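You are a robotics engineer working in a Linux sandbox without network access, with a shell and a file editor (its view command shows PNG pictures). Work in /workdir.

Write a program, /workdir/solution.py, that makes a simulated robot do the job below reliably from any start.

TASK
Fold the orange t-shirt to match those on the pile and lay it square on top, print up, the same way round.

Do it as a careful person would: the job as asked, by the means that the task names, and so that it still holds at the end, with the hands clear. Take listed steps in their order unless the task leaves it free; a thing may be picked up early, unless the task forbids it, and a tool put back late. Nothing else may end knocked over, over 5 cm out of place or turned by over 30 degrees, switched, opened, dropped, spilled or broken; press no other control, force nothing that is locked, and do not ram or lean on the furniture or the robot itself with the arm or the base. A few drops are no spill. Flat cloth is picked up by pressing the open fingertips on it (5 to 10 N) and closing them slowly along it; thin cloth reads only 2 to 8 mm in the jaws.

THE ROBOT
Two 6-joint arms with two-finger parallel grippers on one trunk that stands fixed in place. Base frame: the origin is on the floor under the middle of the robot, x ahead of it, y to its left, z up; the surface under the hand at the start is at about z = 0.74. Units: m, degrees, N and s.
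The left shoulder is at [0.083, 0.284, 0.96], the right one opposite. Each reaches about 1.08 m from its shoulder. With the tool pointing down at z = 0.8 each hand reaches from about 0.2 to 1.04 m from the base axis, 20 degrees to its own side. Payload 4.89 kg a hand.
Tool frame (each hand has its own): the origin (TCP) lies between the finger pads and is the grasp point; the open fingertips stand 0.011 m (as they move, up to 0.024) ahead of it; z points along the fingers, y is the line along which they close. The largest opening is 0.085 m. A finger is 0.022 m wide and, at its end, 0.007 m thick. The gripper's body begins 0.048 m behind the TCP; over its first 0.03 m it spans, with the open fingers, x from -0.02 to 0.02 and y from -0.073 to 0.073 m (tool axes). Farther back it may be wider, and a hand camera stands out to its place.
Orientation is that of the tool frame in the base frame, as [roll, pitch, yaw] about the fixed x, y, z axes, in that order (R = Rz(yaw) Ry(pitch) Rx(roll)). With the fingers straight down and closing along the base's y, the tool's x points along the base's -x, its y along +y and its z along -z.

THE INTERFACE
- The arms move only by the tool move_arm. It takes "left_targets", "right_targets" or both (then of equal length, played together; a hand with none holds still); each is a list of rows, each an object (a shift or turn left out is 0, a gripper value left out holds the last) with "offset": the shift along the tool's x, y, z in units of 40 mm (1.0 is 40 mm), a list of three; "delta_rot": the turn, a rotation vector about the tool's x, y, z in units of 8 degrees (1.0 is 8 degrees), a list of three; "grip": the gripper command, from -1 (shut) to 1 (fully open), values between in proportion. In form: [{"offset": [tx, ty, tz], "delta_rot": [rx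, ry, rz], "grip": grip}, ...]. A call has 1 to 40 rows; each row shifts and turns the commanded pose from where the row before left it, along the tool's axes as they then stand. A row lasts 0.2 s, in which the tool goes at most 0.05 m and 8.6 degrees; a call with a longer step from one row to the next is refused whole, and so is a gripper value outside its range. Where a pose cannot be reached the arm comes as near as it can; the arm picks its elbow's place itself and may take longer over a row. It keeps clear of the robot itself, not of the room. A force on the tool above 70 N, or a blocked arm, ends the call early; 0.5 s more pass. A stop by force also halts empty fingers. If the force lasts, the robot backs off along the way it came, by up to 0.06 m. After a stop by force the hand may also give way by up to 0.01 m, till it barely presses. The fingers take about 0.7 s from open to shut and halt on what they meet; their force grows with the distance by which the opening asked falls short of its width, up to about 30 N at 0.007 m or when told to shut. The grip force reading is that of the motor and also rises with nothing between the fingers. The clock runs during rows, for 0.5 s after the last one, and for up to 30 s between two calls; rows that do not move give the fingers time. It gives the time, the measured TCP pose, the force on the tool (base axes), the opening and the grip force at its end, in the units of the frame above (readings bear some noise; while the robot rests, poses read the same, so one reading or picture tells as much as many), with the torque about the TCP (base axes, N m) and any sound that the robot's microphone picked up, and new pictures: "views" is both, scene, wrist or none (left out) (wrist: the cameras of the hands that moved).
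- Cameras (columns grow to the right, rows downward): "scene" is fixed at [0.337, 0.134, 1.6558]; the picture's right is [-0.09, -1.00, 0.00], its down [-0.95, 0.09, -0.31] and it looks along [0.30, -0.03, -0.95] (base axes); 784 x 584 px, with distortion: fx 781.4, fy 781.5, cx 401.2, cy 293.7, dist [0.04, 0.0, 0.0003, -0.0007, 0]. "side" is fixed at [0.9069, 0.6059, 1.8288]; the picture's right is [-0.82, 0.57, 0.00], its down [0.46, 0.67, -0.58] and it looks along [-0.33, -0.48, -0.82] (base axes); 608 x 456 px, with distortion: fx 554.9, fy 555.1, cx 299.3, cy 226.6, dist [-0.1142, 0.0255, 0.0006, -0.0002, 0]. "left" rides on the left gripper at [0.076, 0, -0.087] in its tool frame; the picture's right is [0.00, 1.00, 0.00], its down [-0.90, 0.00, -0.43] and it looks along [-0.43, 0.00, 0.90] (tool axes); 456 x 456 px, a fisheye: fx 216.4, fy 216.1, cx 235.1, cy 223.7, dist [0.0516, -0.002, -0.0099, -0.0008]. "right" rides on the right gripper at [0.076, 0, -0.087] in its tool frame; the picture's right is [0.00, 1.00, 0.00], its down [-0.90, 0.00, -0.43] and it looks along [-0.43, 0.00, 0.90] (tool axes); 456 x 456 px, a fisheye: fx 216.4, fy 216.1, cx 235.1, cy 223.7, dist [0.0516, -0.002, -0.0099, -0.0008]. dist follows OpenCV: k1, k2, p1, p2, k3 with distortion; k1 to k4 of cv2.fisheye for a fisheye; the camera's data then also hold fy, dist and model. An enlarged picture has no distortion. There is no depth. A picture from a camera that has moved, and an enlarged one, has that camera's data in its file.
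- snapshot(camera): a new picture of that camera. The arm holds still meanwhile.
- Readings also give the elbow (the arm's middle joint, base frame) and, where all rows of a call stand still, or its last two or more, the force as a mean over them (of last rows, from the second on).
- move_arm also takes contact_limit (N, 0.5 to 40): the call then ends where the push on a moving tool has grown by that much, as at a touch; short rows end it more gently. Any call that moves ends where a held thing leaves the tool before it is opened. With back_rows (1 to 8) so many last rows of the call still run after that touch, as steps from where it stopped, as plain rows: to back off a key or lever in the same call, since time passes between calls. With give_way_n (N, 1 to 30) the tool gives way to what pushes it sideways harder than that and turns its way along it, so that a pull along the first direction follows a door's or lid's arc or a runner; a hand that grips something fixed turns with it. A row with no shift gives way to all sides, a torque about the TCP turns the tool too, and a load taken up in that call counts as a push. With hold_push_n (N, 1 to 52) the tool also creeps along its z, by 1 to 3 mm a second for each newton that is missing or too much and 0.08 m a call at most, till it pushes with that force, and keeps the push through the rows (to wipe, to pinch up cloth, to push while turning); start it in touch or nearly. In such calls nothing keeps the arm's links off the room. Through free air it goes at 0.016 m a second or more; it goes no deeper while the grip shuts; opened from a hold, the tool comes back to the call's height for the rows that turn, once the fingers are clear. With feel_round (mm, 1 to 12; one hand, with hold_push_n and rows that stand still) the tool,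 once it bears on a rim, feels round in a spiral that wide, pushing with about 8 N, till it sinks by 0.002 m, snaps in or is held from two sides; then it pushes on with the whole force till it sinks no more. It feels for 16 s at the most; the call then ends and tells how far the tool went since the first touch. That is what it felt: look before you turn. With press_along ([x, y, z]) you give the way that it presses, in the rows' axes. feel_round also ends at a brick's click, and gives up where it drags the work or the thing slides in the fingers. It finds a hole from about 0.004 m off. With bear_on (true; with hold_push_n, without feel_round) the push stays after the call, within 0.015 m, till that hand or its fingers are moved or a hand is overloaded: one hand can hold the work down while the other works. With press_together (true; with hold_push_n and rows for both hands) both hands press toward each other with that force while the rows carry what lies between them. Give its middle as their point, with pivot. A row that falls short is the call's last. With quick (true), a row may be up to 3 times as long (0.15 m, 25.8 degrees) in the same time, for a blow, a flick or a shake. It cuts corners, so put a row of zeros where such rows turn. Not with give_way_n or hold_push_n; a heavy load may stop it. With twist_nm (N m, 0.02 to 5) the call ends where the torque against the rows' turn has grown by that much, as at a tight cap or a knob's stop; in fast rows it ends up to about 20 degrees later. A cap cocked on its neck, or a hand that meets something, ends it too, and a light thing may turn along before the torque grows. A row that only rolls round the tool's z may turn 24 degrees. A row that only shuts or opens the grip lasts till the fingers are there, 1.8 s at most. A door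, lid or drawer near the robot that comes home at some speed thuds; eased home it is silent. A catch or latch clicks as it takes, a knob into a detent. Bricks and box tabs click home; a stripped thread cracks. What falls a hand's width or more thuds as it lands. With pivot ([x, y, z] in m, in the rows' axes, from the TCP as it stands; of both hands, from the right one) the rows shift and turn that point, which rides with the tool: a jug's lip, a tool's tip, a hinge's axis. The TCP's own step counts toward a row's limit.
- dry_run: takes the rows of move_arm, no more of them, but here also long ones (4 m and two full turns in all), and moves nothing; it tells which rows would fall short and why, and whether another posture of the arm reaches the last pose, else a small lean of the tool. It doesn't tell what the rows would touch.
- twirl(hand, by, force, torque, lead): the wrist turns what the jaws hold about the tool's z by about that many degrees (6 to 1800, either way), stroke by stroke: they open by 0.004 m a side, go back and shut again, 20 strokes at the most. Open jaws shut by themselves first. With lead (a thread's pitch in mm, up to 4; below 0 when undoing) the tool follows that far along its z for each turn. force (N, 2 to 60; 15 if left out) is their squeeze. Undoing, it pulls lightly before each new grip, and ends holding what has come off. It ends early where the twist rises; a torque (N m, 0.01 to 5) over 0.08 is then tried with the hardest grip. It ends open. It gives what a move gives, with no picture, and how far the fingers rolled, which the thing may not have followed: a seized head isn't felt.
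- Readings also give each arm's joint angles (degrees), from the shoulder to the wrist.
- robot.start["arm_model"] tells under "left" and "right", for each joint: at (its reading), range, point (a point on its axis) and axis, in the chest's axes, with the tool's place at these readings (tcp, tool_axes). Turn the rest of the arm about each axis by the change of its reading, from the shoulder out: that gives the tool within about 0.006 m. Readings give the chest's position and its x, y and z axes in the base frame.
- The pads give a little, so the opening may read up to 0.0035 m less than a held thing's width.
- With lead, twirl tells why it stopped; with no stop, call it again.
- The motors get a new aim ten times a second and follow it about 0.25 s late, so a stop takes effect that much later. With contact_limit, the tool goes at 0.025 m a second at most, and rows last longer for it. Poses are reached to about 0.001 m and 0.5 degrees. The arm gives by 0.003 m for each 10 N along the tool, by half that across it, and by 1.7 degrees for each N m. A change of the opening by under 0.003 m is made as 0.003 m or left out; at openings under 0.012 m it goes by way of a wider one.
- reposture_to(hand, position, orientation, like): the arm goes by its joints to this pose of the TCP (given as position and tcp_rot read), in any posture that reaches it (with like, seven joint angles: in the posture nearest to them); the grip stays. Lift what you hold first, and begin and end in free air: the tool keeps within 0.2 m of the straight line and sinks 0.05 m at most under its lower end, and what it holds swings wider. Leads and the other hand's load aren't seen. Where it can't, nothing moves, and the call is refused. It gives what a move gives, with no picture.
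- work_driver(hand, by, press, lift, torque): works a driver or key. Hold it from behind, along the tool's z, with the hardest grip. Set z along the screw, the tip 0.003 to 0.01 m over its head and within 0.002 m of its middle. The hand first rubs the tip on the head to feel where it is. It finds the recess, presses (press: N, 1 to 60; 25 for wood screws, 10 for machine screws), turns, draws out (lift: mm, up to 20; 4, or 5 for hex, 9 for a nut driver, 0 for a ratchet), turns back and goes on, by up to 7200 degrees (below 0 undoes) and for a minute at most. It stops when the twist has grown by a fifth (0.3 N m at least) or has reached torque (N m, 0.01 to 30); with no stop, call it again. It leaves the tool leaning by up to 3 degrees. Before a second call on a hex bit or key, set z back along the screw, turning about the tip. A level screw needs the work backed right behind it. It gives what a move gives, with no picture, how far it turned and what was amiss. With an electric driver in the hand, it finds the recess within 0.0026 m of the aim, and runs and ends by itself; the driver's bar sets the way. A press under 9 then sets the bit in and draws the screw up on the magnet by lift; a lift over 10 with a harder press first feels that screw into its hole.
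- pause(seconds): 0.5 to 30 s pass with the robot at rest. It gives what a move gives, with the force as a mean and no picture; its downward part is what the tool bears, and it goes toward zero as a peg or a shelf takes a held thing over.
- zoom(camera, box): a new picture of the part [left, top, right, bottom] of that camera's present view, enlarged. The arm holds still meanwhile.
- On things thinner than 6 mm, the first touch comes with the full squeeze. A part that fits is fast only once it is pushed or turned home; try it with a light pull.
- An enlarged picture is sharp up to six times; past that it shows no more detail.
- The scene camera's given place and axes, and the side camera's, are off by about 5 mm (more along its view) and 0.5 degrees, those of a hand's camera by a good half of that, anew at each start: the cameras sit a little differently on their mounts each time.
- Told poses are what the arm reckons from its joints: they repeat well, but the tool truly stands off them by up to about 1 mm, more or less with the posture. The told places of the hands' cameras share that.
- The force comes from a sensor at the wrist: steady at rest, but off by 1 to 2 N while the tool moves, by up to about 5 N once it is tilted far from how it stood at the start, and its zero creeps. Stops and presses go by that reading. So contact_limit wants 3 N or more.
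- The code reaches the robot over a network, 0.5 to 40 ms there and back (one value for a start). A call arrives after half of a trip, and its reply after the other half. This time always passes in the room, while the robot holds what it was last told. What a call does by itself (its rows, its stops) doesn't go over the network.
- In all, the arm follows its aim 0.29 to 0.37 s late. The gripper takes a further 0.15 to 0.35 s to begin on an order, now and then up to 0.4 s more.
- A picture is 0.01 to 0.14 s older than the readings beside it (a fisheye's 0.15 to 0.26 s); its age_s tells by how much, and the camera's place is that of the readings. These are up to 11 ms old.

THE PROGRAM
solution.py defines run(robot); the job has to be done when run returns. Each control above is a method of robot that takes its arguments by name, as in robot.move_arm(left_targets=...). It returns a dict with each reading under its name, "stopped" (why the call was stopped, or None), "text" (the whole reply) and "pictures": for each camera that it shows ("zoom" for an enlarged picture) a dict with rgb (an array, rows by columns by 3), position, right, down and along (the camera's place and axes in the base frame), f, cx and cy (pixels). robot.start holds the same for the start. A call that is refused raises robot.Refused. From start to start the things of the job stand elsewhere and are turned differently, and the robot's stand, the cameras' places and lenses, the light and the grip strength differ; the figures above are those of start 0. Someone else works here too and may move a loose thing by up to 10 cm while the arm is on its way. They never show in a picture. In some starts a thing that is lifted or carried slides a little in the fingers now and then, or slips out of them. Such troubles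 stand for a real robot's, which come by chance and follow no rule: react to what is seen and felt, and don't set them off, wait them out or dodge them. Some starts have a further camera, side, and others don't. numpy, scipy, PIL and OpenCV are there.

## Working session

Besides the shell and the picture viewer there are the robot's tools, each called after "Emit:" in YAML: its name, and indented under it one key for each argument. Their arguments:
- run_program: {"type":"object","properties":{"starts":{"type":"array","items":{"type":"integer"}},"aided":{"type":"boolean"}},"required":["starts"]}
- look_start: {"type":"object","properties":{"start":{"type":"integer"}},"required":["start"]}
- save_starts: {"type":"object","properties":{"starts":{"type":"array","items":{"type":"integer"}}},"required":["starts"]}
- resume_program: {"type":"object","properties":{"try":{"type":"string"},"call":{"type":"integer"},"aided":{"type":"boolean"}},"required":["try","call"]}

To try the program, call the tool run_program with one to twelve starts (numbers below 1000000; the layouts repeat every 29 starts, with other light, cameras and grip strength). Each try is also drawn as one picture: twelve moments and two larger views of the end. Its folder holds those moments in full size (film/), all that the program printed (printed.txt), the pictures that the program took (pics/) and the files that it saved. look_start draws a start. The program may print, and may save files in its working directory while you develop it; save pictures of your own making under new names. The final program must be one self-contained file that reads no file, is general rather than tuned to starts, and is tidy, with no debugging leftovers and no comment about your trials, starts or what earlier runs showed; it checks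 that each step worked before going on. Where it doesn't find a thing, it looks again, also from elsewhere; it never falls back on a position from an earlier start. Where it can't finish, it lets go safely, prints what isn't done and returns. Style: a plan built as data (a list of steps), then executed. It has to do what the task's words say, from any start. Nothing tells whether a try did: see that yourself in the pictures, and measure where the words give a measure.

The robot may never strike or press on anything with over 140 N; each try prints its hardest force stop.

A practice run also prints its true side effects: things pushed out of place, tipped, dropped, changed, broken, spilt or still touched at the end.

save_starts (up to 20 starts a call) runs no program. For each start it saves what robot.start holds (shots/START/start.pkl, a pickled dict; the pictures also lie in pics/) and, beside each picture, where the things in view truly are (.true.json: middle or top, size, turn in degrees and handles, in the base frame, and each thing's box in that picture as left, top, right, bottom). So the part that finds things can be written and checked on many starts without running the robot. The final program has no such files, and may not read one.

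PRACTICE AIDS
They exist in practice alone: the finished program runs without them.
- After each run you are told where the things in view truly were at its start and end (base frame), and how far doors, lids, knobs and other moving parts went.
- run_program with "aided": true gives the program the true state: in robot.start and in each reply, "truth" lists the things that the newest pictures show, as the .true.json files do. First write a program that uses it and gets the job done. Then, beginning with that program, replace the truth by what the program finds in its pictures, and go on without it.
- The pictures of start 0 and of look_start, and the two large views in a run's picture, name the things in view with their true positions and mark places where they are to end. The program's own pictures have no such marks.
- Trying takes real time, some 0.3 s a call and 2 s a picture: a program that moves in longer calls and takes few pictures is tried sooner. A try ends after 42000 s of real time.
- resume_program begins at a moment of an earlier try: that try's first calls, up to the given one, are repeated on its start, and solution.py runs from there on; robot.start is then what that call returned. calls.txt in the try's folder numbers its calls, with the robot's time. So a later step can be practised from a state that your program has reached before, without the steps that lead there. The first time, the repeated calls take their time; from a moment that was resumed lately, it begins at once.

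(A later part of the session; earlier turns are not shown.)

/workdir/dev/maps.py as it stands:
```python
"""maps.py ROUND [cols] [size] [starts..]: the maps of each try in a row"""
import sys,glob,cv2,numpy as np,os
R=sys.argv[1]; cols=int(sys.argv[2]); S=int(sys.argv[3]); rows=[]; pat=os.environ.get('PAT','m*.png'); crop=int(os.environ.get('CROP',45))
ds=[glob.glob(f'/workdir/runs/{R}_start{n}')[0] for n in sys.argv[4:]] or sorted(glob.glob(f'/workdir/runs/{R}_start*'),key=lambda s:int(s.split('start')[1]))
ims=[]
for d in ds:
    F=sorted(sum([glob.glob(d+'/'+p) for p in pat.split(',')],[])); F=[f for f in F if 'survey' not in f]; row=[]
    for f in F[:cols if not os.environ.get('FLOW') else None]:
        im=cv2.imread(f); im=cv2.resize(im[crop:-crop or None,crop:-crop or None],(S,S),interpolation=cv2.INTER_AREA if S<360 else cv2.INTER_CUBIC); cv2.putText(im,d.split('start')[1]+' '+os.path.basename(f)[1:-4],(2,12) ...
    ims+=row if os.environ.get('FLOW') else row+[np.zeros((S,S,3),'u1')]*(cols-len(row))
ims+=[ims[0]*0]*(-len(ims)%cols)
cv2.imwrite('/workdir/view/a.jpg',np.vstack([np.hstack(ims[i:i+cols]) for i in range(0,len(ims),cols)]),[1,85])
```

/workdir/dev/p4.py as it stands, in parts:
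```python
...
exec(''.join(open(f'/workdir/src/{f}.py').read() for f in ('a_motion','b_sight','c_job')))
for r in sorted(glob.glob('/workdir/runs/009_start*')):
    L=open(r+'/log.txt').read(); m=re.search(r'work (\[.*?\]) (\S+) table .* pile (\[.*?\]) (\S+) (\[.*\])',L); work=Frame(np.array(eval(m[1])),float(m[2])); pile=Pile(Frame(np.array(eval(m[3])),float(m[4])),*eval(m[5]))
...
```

View /workdir/view/a.jpg

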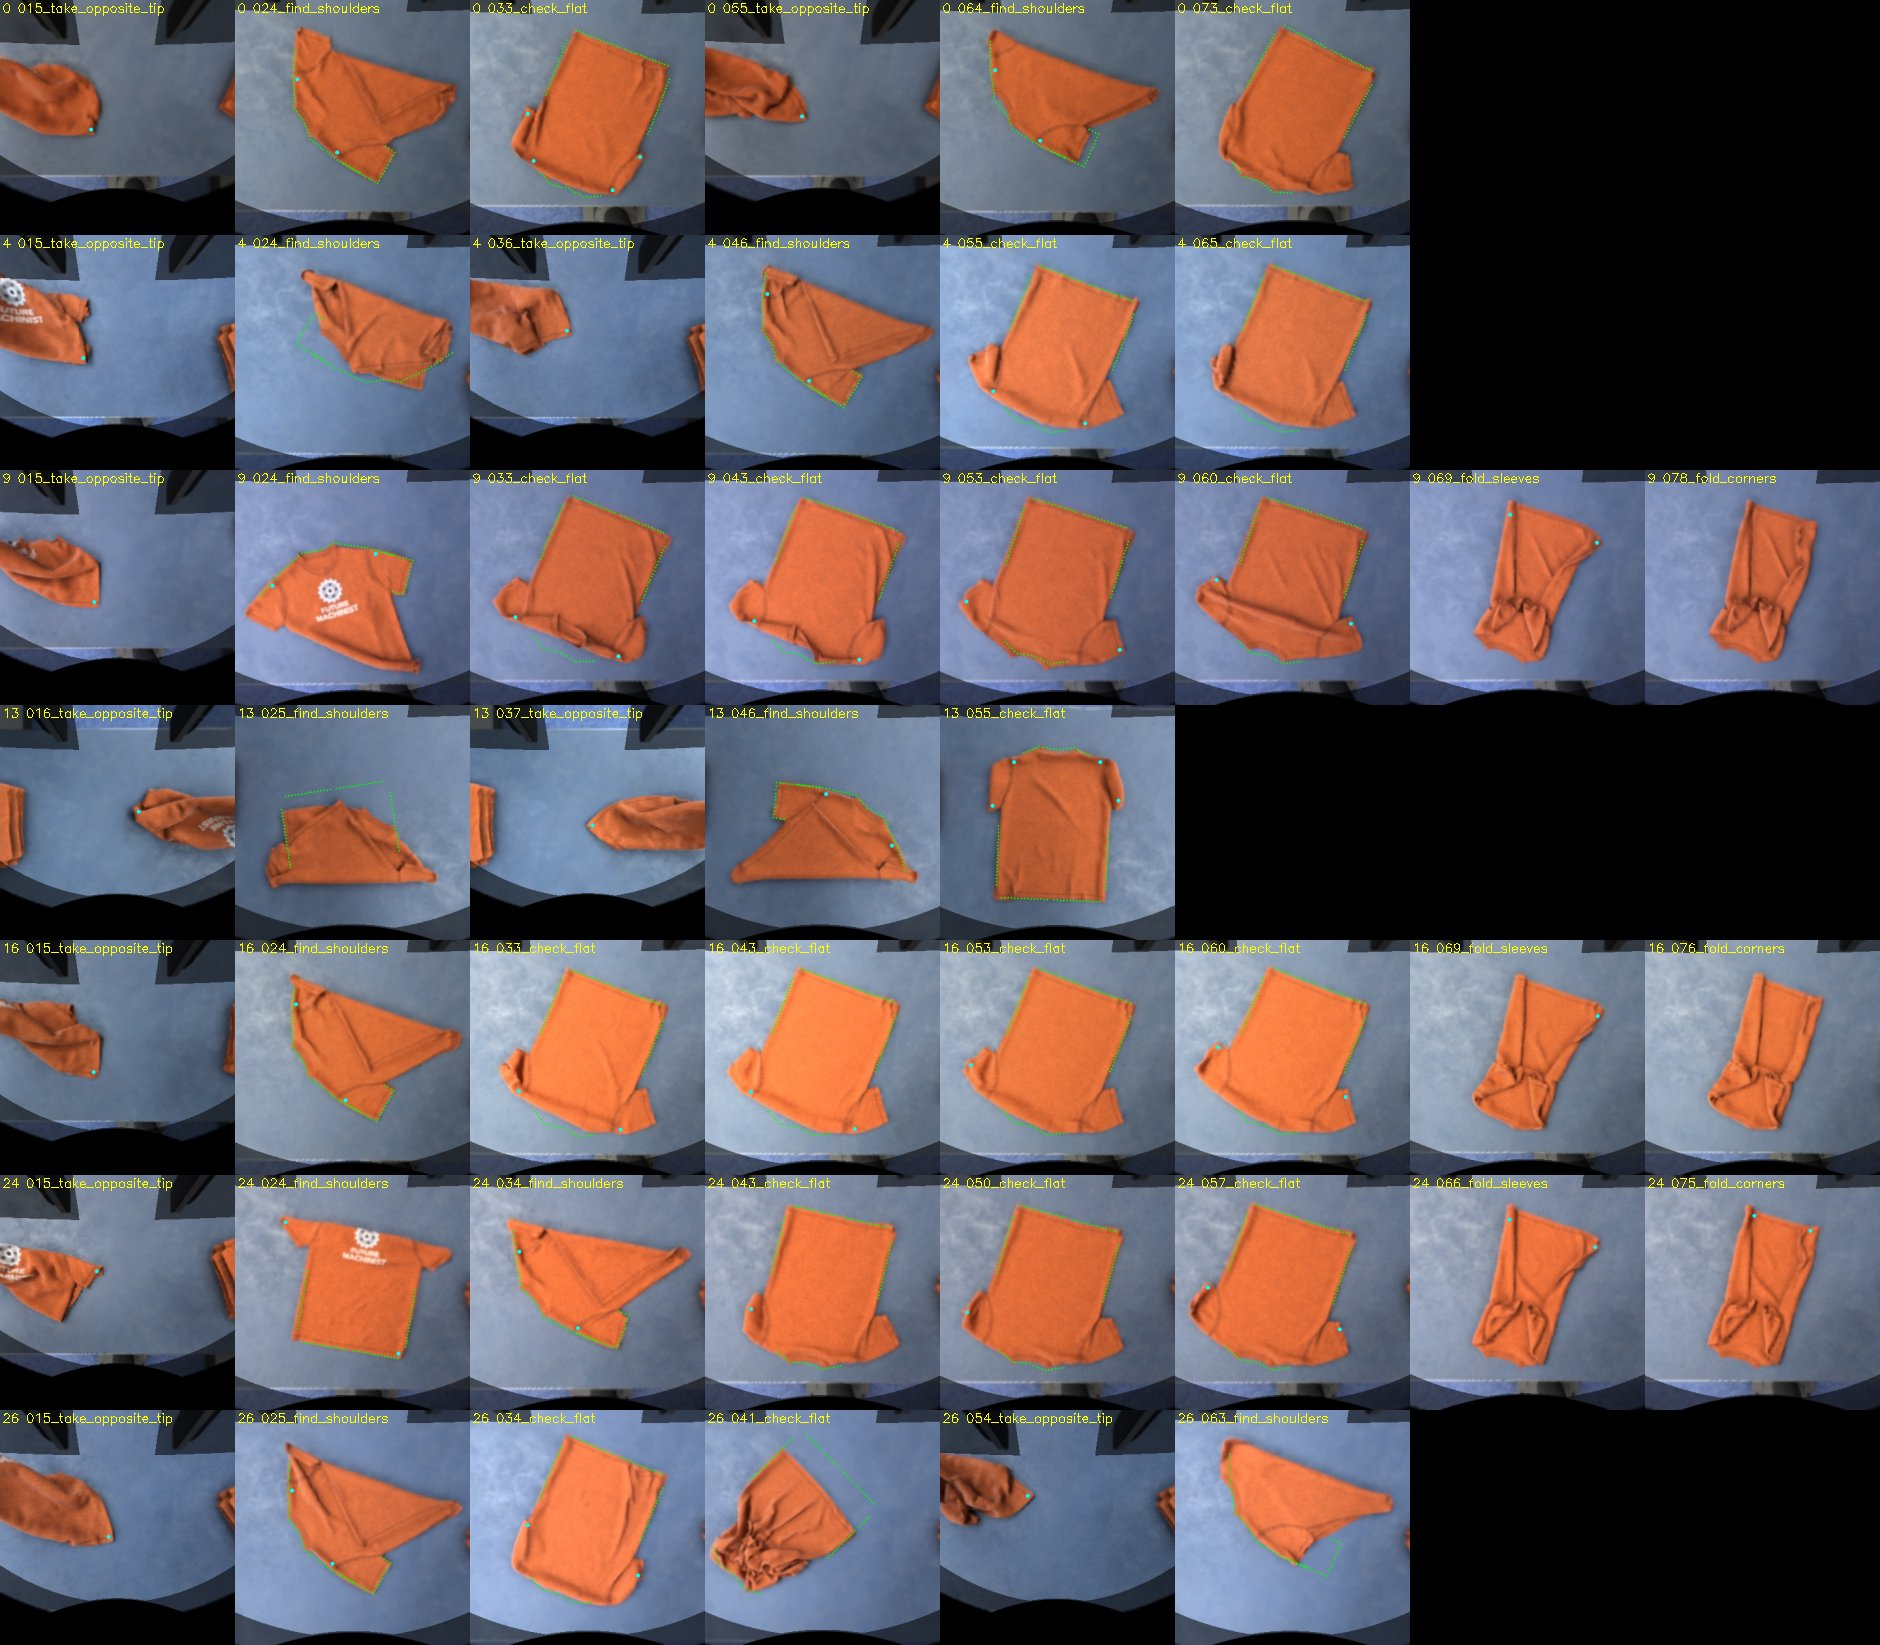

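```bash
cd /workdir; PAT='m*opposite*.png,m*find*.png' python3 dev/maps.py 010 6 270 5 6 19 21 28; sed -n '/== open_sleeves/,/== check_flat/p' runs/010_start26/log.txt | cut -c1-200; sed -n '/== open_sleeves/,/== take_tip/p' runs/010_start13/log.txt | cut -c1-200; grep -h -A1 "^#1[45] snap\|^#3[4-7] snap" runs/010_start{5,6,19,21,28}/log.txt | grep tee
```

```text
== open_sleeves
     misfit 0.0397 n=28
     misfit 0.0214 n=28
     bites {'left': ([0.652, 0.403], -121), 'right': ([0.499, 0.066], 69)}
#35 [1927] t=75.7 n=7 L [0.652, 0.403, 0.874] F[-0.0, 1.0, 0.0] w34.8/0 R [0.5, 0.066, 0.873] F[-0.0, 0.0, 0.0] w34.8/0 
#36 [2013] t=78.6 n=5 L [0.652, 0.402, 0.768] F[-2.0, -1.0, 12.0] w13.6/3 R [0.499, 0.068, 0.769] F[-1.0, 3.0, 14.0] w11.6/2 
#37 [2089] t=80.3 n=2 L [0.652, 0.403, 0.768] F[-1.0, -1.0, 10.0] w6.4/9 R [0.499, 0.068, 0.769] F[0.0, 2.0, 10.0] w4.4/8 
#38 [2179] t=82.4 n=3 L [0.642, 0.483, 0.777] F[-7.0, -17.0, 0.0] w5.2/28 R [0.459, 0.04, 0.78] F[6.0, 17.0, 1.0] w3.6/28 
#39 [2275] t=85.9 n=3 L [0.645, 0.488, 0.868] F[0.0, 1.0, -0.0] w34.8/0 R [0.457, 0.035, 0.868] F[0.0, -0.0, -0.0] w35.6/0 
== check_flat
== open_sleeves
     misfit 0.0245 n=28
     misfit 0.0258 n=28
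     bites {'left': ([0.64, 0.149], -59), 'right': ([0.657, -0.239], 65)}
#56 [2884] t=115.1 n=9 L [0.639, 0.15, 0.872] F[-0.0, 0.0, -0.0] w34.8/0 R [0.658, -0.239, 0.874] F[0.0, 0.0, 0.0] w34.8/0 
#57 [2972] t=118.2 n=5 L [0.641, 0.149, 0.767] F[-0.0, -1.0, 9.0] w13.3/1 R [0.659, -0.238, 0.767] F[1.0, 2.0, 10.0] w12.7/1 
#58 [3049] t=120.0 n=2 L [0.641, 0.149, 0.767] F[0.0, -0.0, 6.0] w4.4/9 R [0.658, -0.238, 0.767] F[0.0, 2.0, 8.0] w5.2/6 
#59 [3107] t=121.3 n=3 L [0.703, 0.202, 0.779] F[-0.0, 1.0, -1.0] w0.0/17 R [0.682, -0.289, 0.778] F[1.0, -0.0, 0.0] w3.6/19 stopped in row 3 (left hand): the held thing left the tool; the comman
SETBACK open_sleeves stopped in row 3 (left hand): the held thing left the tool; the commanded pose is now the measured one None
#60 [3154] t=123.2 n=3 L [0.703, 0.201, 0.868] F[0.0, 1.0, -0.0] w34.8/0 R [0.682, -0.289, 0.868] F[0.0, 0.0, -0.0] w35.2/0 
#61 [3167] t=126.1 n=11 L [0.45, 0.52, 1.15] F[0.0, 0.0, 0.0] w85.2/0 R [0.45, -0.52, 1.15] F[1.0, 0.0, -0.0] w85.2/0 
== lay_flat
     bites {'left': ([0.775, 0.081], 178), 'right': ([0.773, -0.182], 178)}
#62 [3172] t=128.5 n=7 L [0.774, 0.081, 0.874] F[0.0, 1.0, 0.0] w35.2/0 R [0.773, -0.181, 0.874] F[0.0, 0.0, 1.0] w35.2/0 
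#63 [3238] t=131.6 n=5 L [0.774, 0.082, 0.764] F[-2.0, 1.0, 3.0] w12.7/0 R [0.773, -0.182, 0.767] F[1.0, -0.0, 7.0] w12.7/1 
#64 [3295] t=133.4 n=2 L [0.775, 0.082, 0.765] F[-0.0, 1.0, 0.0] w0.0/33 R [0.774, -0.182, 0.767] F[0.0, 0.0, 5.0] w5.2/5 
SETBACK lay_flat no cloth in the left hand None
#65 [3347] t=135.7 n=3 L [0.775, 0.082, 0.854] F[-0.0, 1.0, -0.0] w34.8/0 R [0.773, -0.182, 0.855] F[0.0, -0.0, -1.0] w35.2/0 
#66 [3355] t=139.1 n=9 L [0.452, 0.521, 1.15] F[-0.0, -0.0, -0.0] w85.2/0 R [0.45, -0.52, 1.15] F[1.0, 0.0, -0.0] w84.8/0 
     tee [[0.597, 0.41, 0.742], [0.513, 0.211, 0.742], [0.592, 0.26, 0.741], [0.633, 0.565, 0.983]] [0.629, 0.466, 0.754] 0.994
     tee [[0.545, 0.349, 0.742], [0.597, 0.194, 0.742], [0.6, 0.315, 0.741], [0.622, 0.568, 0.991]] [0.632, 0.51, 0.75] 0.998
     tee [[0.779, -0.337, 0.742], [0.711, -0.155, 0.742], [0.717, -0.343, 0.741], [0.808, -0.551, 1.001]] [0.793, -0.492, 0.765] 1.008
     tee [[0.712, -0.355, 0.742], [0.697, -0.242, 0.742], [0.677, -0.169, 0.75], [0.81, -0.508, 0.985]] [0.728, -0.435, 0.742] 0.995
     tee [[0.648, -0.14, 0.756], [0.354, 0.017, 0.742], [0.644, -0.052, 0.748], [0.545, -0.505, 0.762]] [0.681, -0.319, 0.742] 0.766
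     tee [[0.648, -0.14, 0.756], [0.354, 0.017, 0.742], [0.644, -0.052, 0.748], [0.545, -0.505, 0.762]] [0.681, -0.319, 0.742] 0.766
     tee [[0.843, -0.334, 0.744], [0.7, -0.097, 0.742], [0.675, -0.217, 0.747], [0.821, -0.504, 0.98]] [0.725, -0.458, 0.742] 0.987
     tee [[0.737, 0.126, 0.753], [0.475, -0.083, 0.747], [0.774, 0.036, 0.748], [0.578, 0.473, 0.756]] [0.719, 0.316, 0.742] 0.768
```

View /workdir/view/a.jpg

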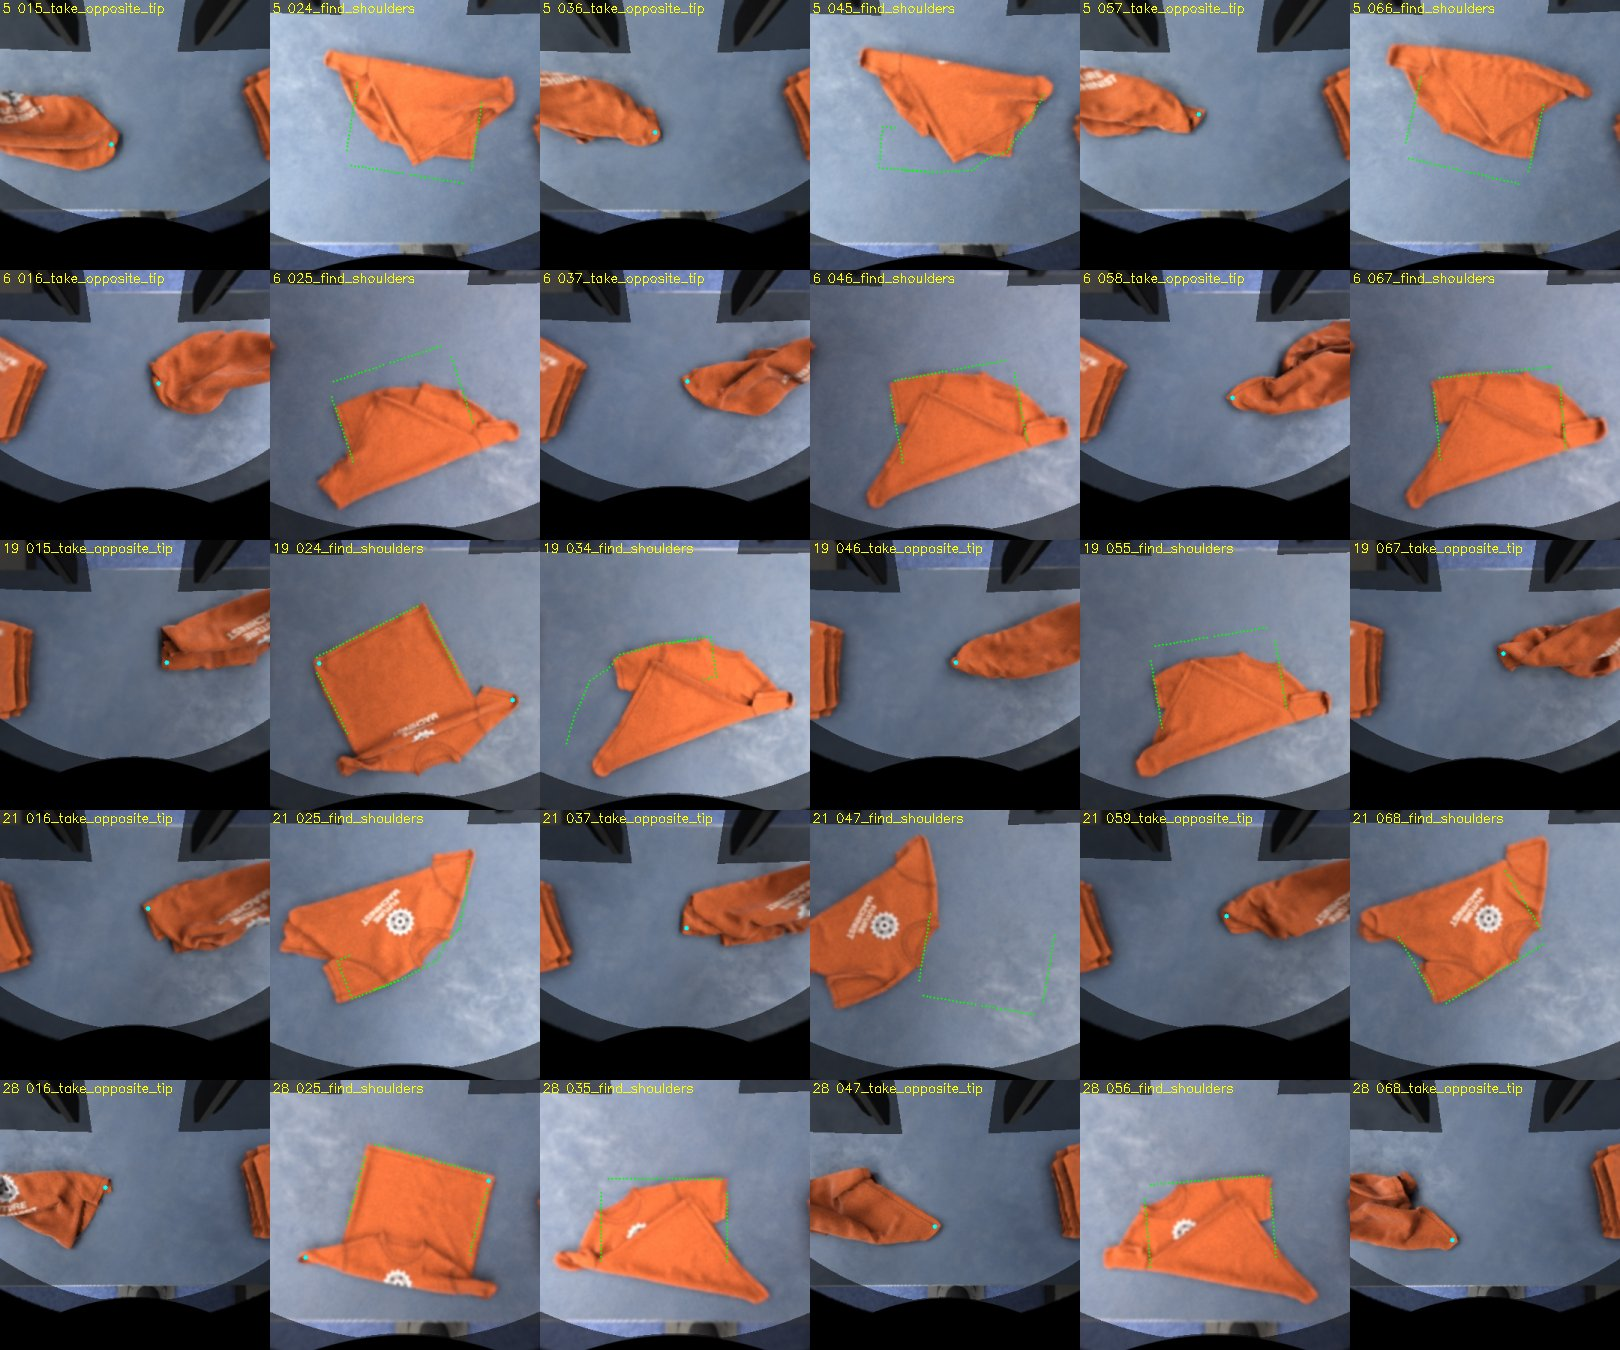

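```bash
cd /workdir; cat > dev/big.py <<'E'
"""big.py cols size half file...: maps re-centred on the cloth, enlarged"""
import sys,glob,cv2,numpy as np
cols,S,H=int(sys.argv[1]),int(sys.argv[2]),int(float(sys.argv[3])/.002); ims=[]
for p in sys.argv[4:]:
  for f in sorted(glob.glob('/workdir/runs/'+p)):
    im=cv2.imread(f); m=(im[...,2].astype(int)-im[...,0]>50).astype('u1'); n,l,st,c=cv2.connectedComponentsWithStats(m); k=1+np.argmin(np.hypot(*(c[1:]-225).T)+1e3*(st[1:,4]<2500)); x,y=st[k,0]+st[k,2]/2,st[k,1]+st[k,3]/2
    o=cv2.resize(cv2.getRectSubPix(im,(2*H,2*H),(float(x),float(y))),(S,S),interpolation=cv2.INTER_CUBIC); cv2.putText(o,f.split('start')[1].replace('/m',' ')[:-4],(2,13),0,.45,(0,255,255),1); ims.append(o)
ims+=[ims[0]*0]*(-len(ims)%cols)
cv2.imwrite('/workdir/view/a.jpg',np.vstack([np.hstack(ims[i:i+cols]) for i in range(0,len(ims),cols)]),[1,85])
E
python3 dev/big.py 4 420 0.3 010_start9/m060* 010_start9/m069* 010_start9/m078* 010_start16/m069* 010_start24/m057* 010_start24/m066* 010_start24/m075* 010_start16/m076*; sed -n '/== fold_sleeves/,$p' runs/010_start24/log.txt | cut -c1-170; ls runs/010_start24/film
```

```text
== fold_sleeves
     bites {'left': ([0.64, 0.367], 72), 'right': ([0.512, -0.035], 72)}
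#58 [2921] t=117.7 n=6 L [0.64, 0.369, 0.874] F[0.0, -1.0, 0.0] w35.2/0 R [0.514, -0.034, 0.874] F[-0.0, -0.0, 0.0] w35.2/0 
#59 [3006] t=121.2 n=6 L [0.641, 0.367, 0.766] F[0.0, -2.0, 8.0] w11.1/1 R [0.513, -0.035, 0.766] F[1.0, 1.0, 7.0] w11.8/1 
#60 [3052] t=122.4 n=2 L [0.641, 0.367, 0.766] F[-1.0, -1.0, 4.0] w4.1/9 R [0.513, -0.035, 0.766] F[0.0, 2.0, 2.0] w4.1/5 
#61 [3139] t=124.7 n=8 L [0.583, 0.186, 0.777] F[0.0, 0.0, 0.0] w4.1/9 
#62 [3217] t=127.3 n=6 L [0.655, 0.414, 0.919] F[-0.0, -0.0, -0.0] w34.8/0 
#63 [3288] t=129.6 n=8 R [0.57, 0.144, 0.779] F[-0.0, -1.0, 0.0] w3.7/4 
#64 [3336] t=132.0 n=6 R [0.496, -0.085, 0.918] F[-0.0, -1.0, -0.0] w34.8/0 
#65 [3341] t=134.1 n=7 L [0.698, 0.149, 1.172] F[-0.0, -0.0, 0.0] w85.1/0 R [0.448, -0.521, 1.148] F[-1.0, 0.0, -0.0] w85.1/0 
#66 snapshot {'camera': 'left'}
     tee [[0.889, 0.188, 0.757], [0.785, -0.069, 0.751], [0.535, 0.092, 0.754], [0.583, 0.249, 0.758]] [0.419, 0.22, 0.742] 0.774
     area 0.1067 print 0.0000 [0.639, 0.14]
== fold_corners
     bites {'left': ([0.845, 0.205], 72), 'right': ([0.762, -0.058], 72)}
#67 [3347] t=137.3 n=7 L [0.846, 0.206, 0.874] F[1.0, -0.0, 0.0] w35.2/0 R [0.764, -0.059, 0.876] F[-0.0, -1.0, -0.0] w35.2/0 
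#68 [3524] t=144.5 n=6 L [0.845, 0.205, 0.767] F[-2.0, 0.0, 8.0] w12.6/3 R [0.762, -0.056, 0.766] F[-0.0, 1.0, 5.0] w13.7/2 
#69 [3568] t=146.3 n=2 L [0.845, 0.205, 0.767] F[-1.0, -1.0, 5.0] w5.2/6 R [0.762, -0.057, 0.766] F[-0.0, 1.0, 3.0] w3.3/11 
#70 [3641] t=149.6 n=8 L [0.84, 0.192, 0.776] F[0.0, -0.0, 1.0] w5.2/5 
#71 [3703] t=152.2 n=6 L [0.913, 0.421, 0.916] F[0.0, -1.0, -0.0] w35.2/0 
#72 [3777] t=155.5 n=8 R [0.788, 0.029, 0.776] F[-1.0, 0.0, -0.0] w3.3/12 
#73 [3810] t=158.2 n=6 R [0.715, -0.2, 0.915] F[-1.0, -1.0, -0.0] w35.2/0 
#74 [3815] t=160.2 n=6 L [0.699, 0.149, 1.172] F[-0.0, 0.0, 0.0] w85.1/0 R [0.45, -0.519, 1.148] F[-0.0, -0.0, -0.0] w85.1/0 
#75 snapshot {'camera': 'left'}
     tee [[0.884, 0.176, 0.756], [0.812, 0.031, 0.753], [0.535, 0.09, 0.754], [0.584, 0.25, 0.758]] [0.419, 0.22, 0.742] 0.774
     area 0.1026 print 0.0000 [0.634, 0.146]
== fold_hem
     bites {'left': ([0.857, 0.174], -16), 'right': ([0.81, 0.002], -16)}
#76 [3822] t=163.7 n=8 L [0.858, 0.174, 0.876] F[0.0, -1.0, 0.0] w40.3/0 R [0.811, 0.002, 0.877] F[-0.0, -0.0, -0.0] w40.0/0 
#77 [3872] t=166.9 n=6 L [0.858, 0.174, 0.768] F[-1.0, -0.0, 7.0] w14.4/2 R [0.811, 0.003, 0.768] F[-1.0, -0.0, 6.0] w15.2/3 
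#78 [3908] t=168.8 n=2 L [0.858, 0.174, 0.768] F[0.0, 0.0, 4.0] w6.7/11 R [0.811, 0.003, 0.769] F[-1.0, -0.0, 4.0] w6.3/8 
#79 [3983] t=173.2 n=14 L [0.473, 0.29, 0.784] F[0.0, -1.0, 1.0] w6.7/11 R [0.422, 0.118, 0.786] F[-0.0, 0.0, 0.0] w5.9/7 
#80 [4012] t=175.2 n=3 L [0.472, 0.289, 0.874] F[0.0, 0.0, 1.0] w34.8/0 R [0.422, 0.118, 0.875] F[-0.0, -0.0, -1.0] w35.2/0 
== take_bundle
cut
00_0s.png
01_23s.png
02_36s.png
03_62s.png
04_81s.png
05_98s.png
06_111s.png
07_127s.png
08_146s.png
09_158s.png
10_169s.png
11_175s.png
```

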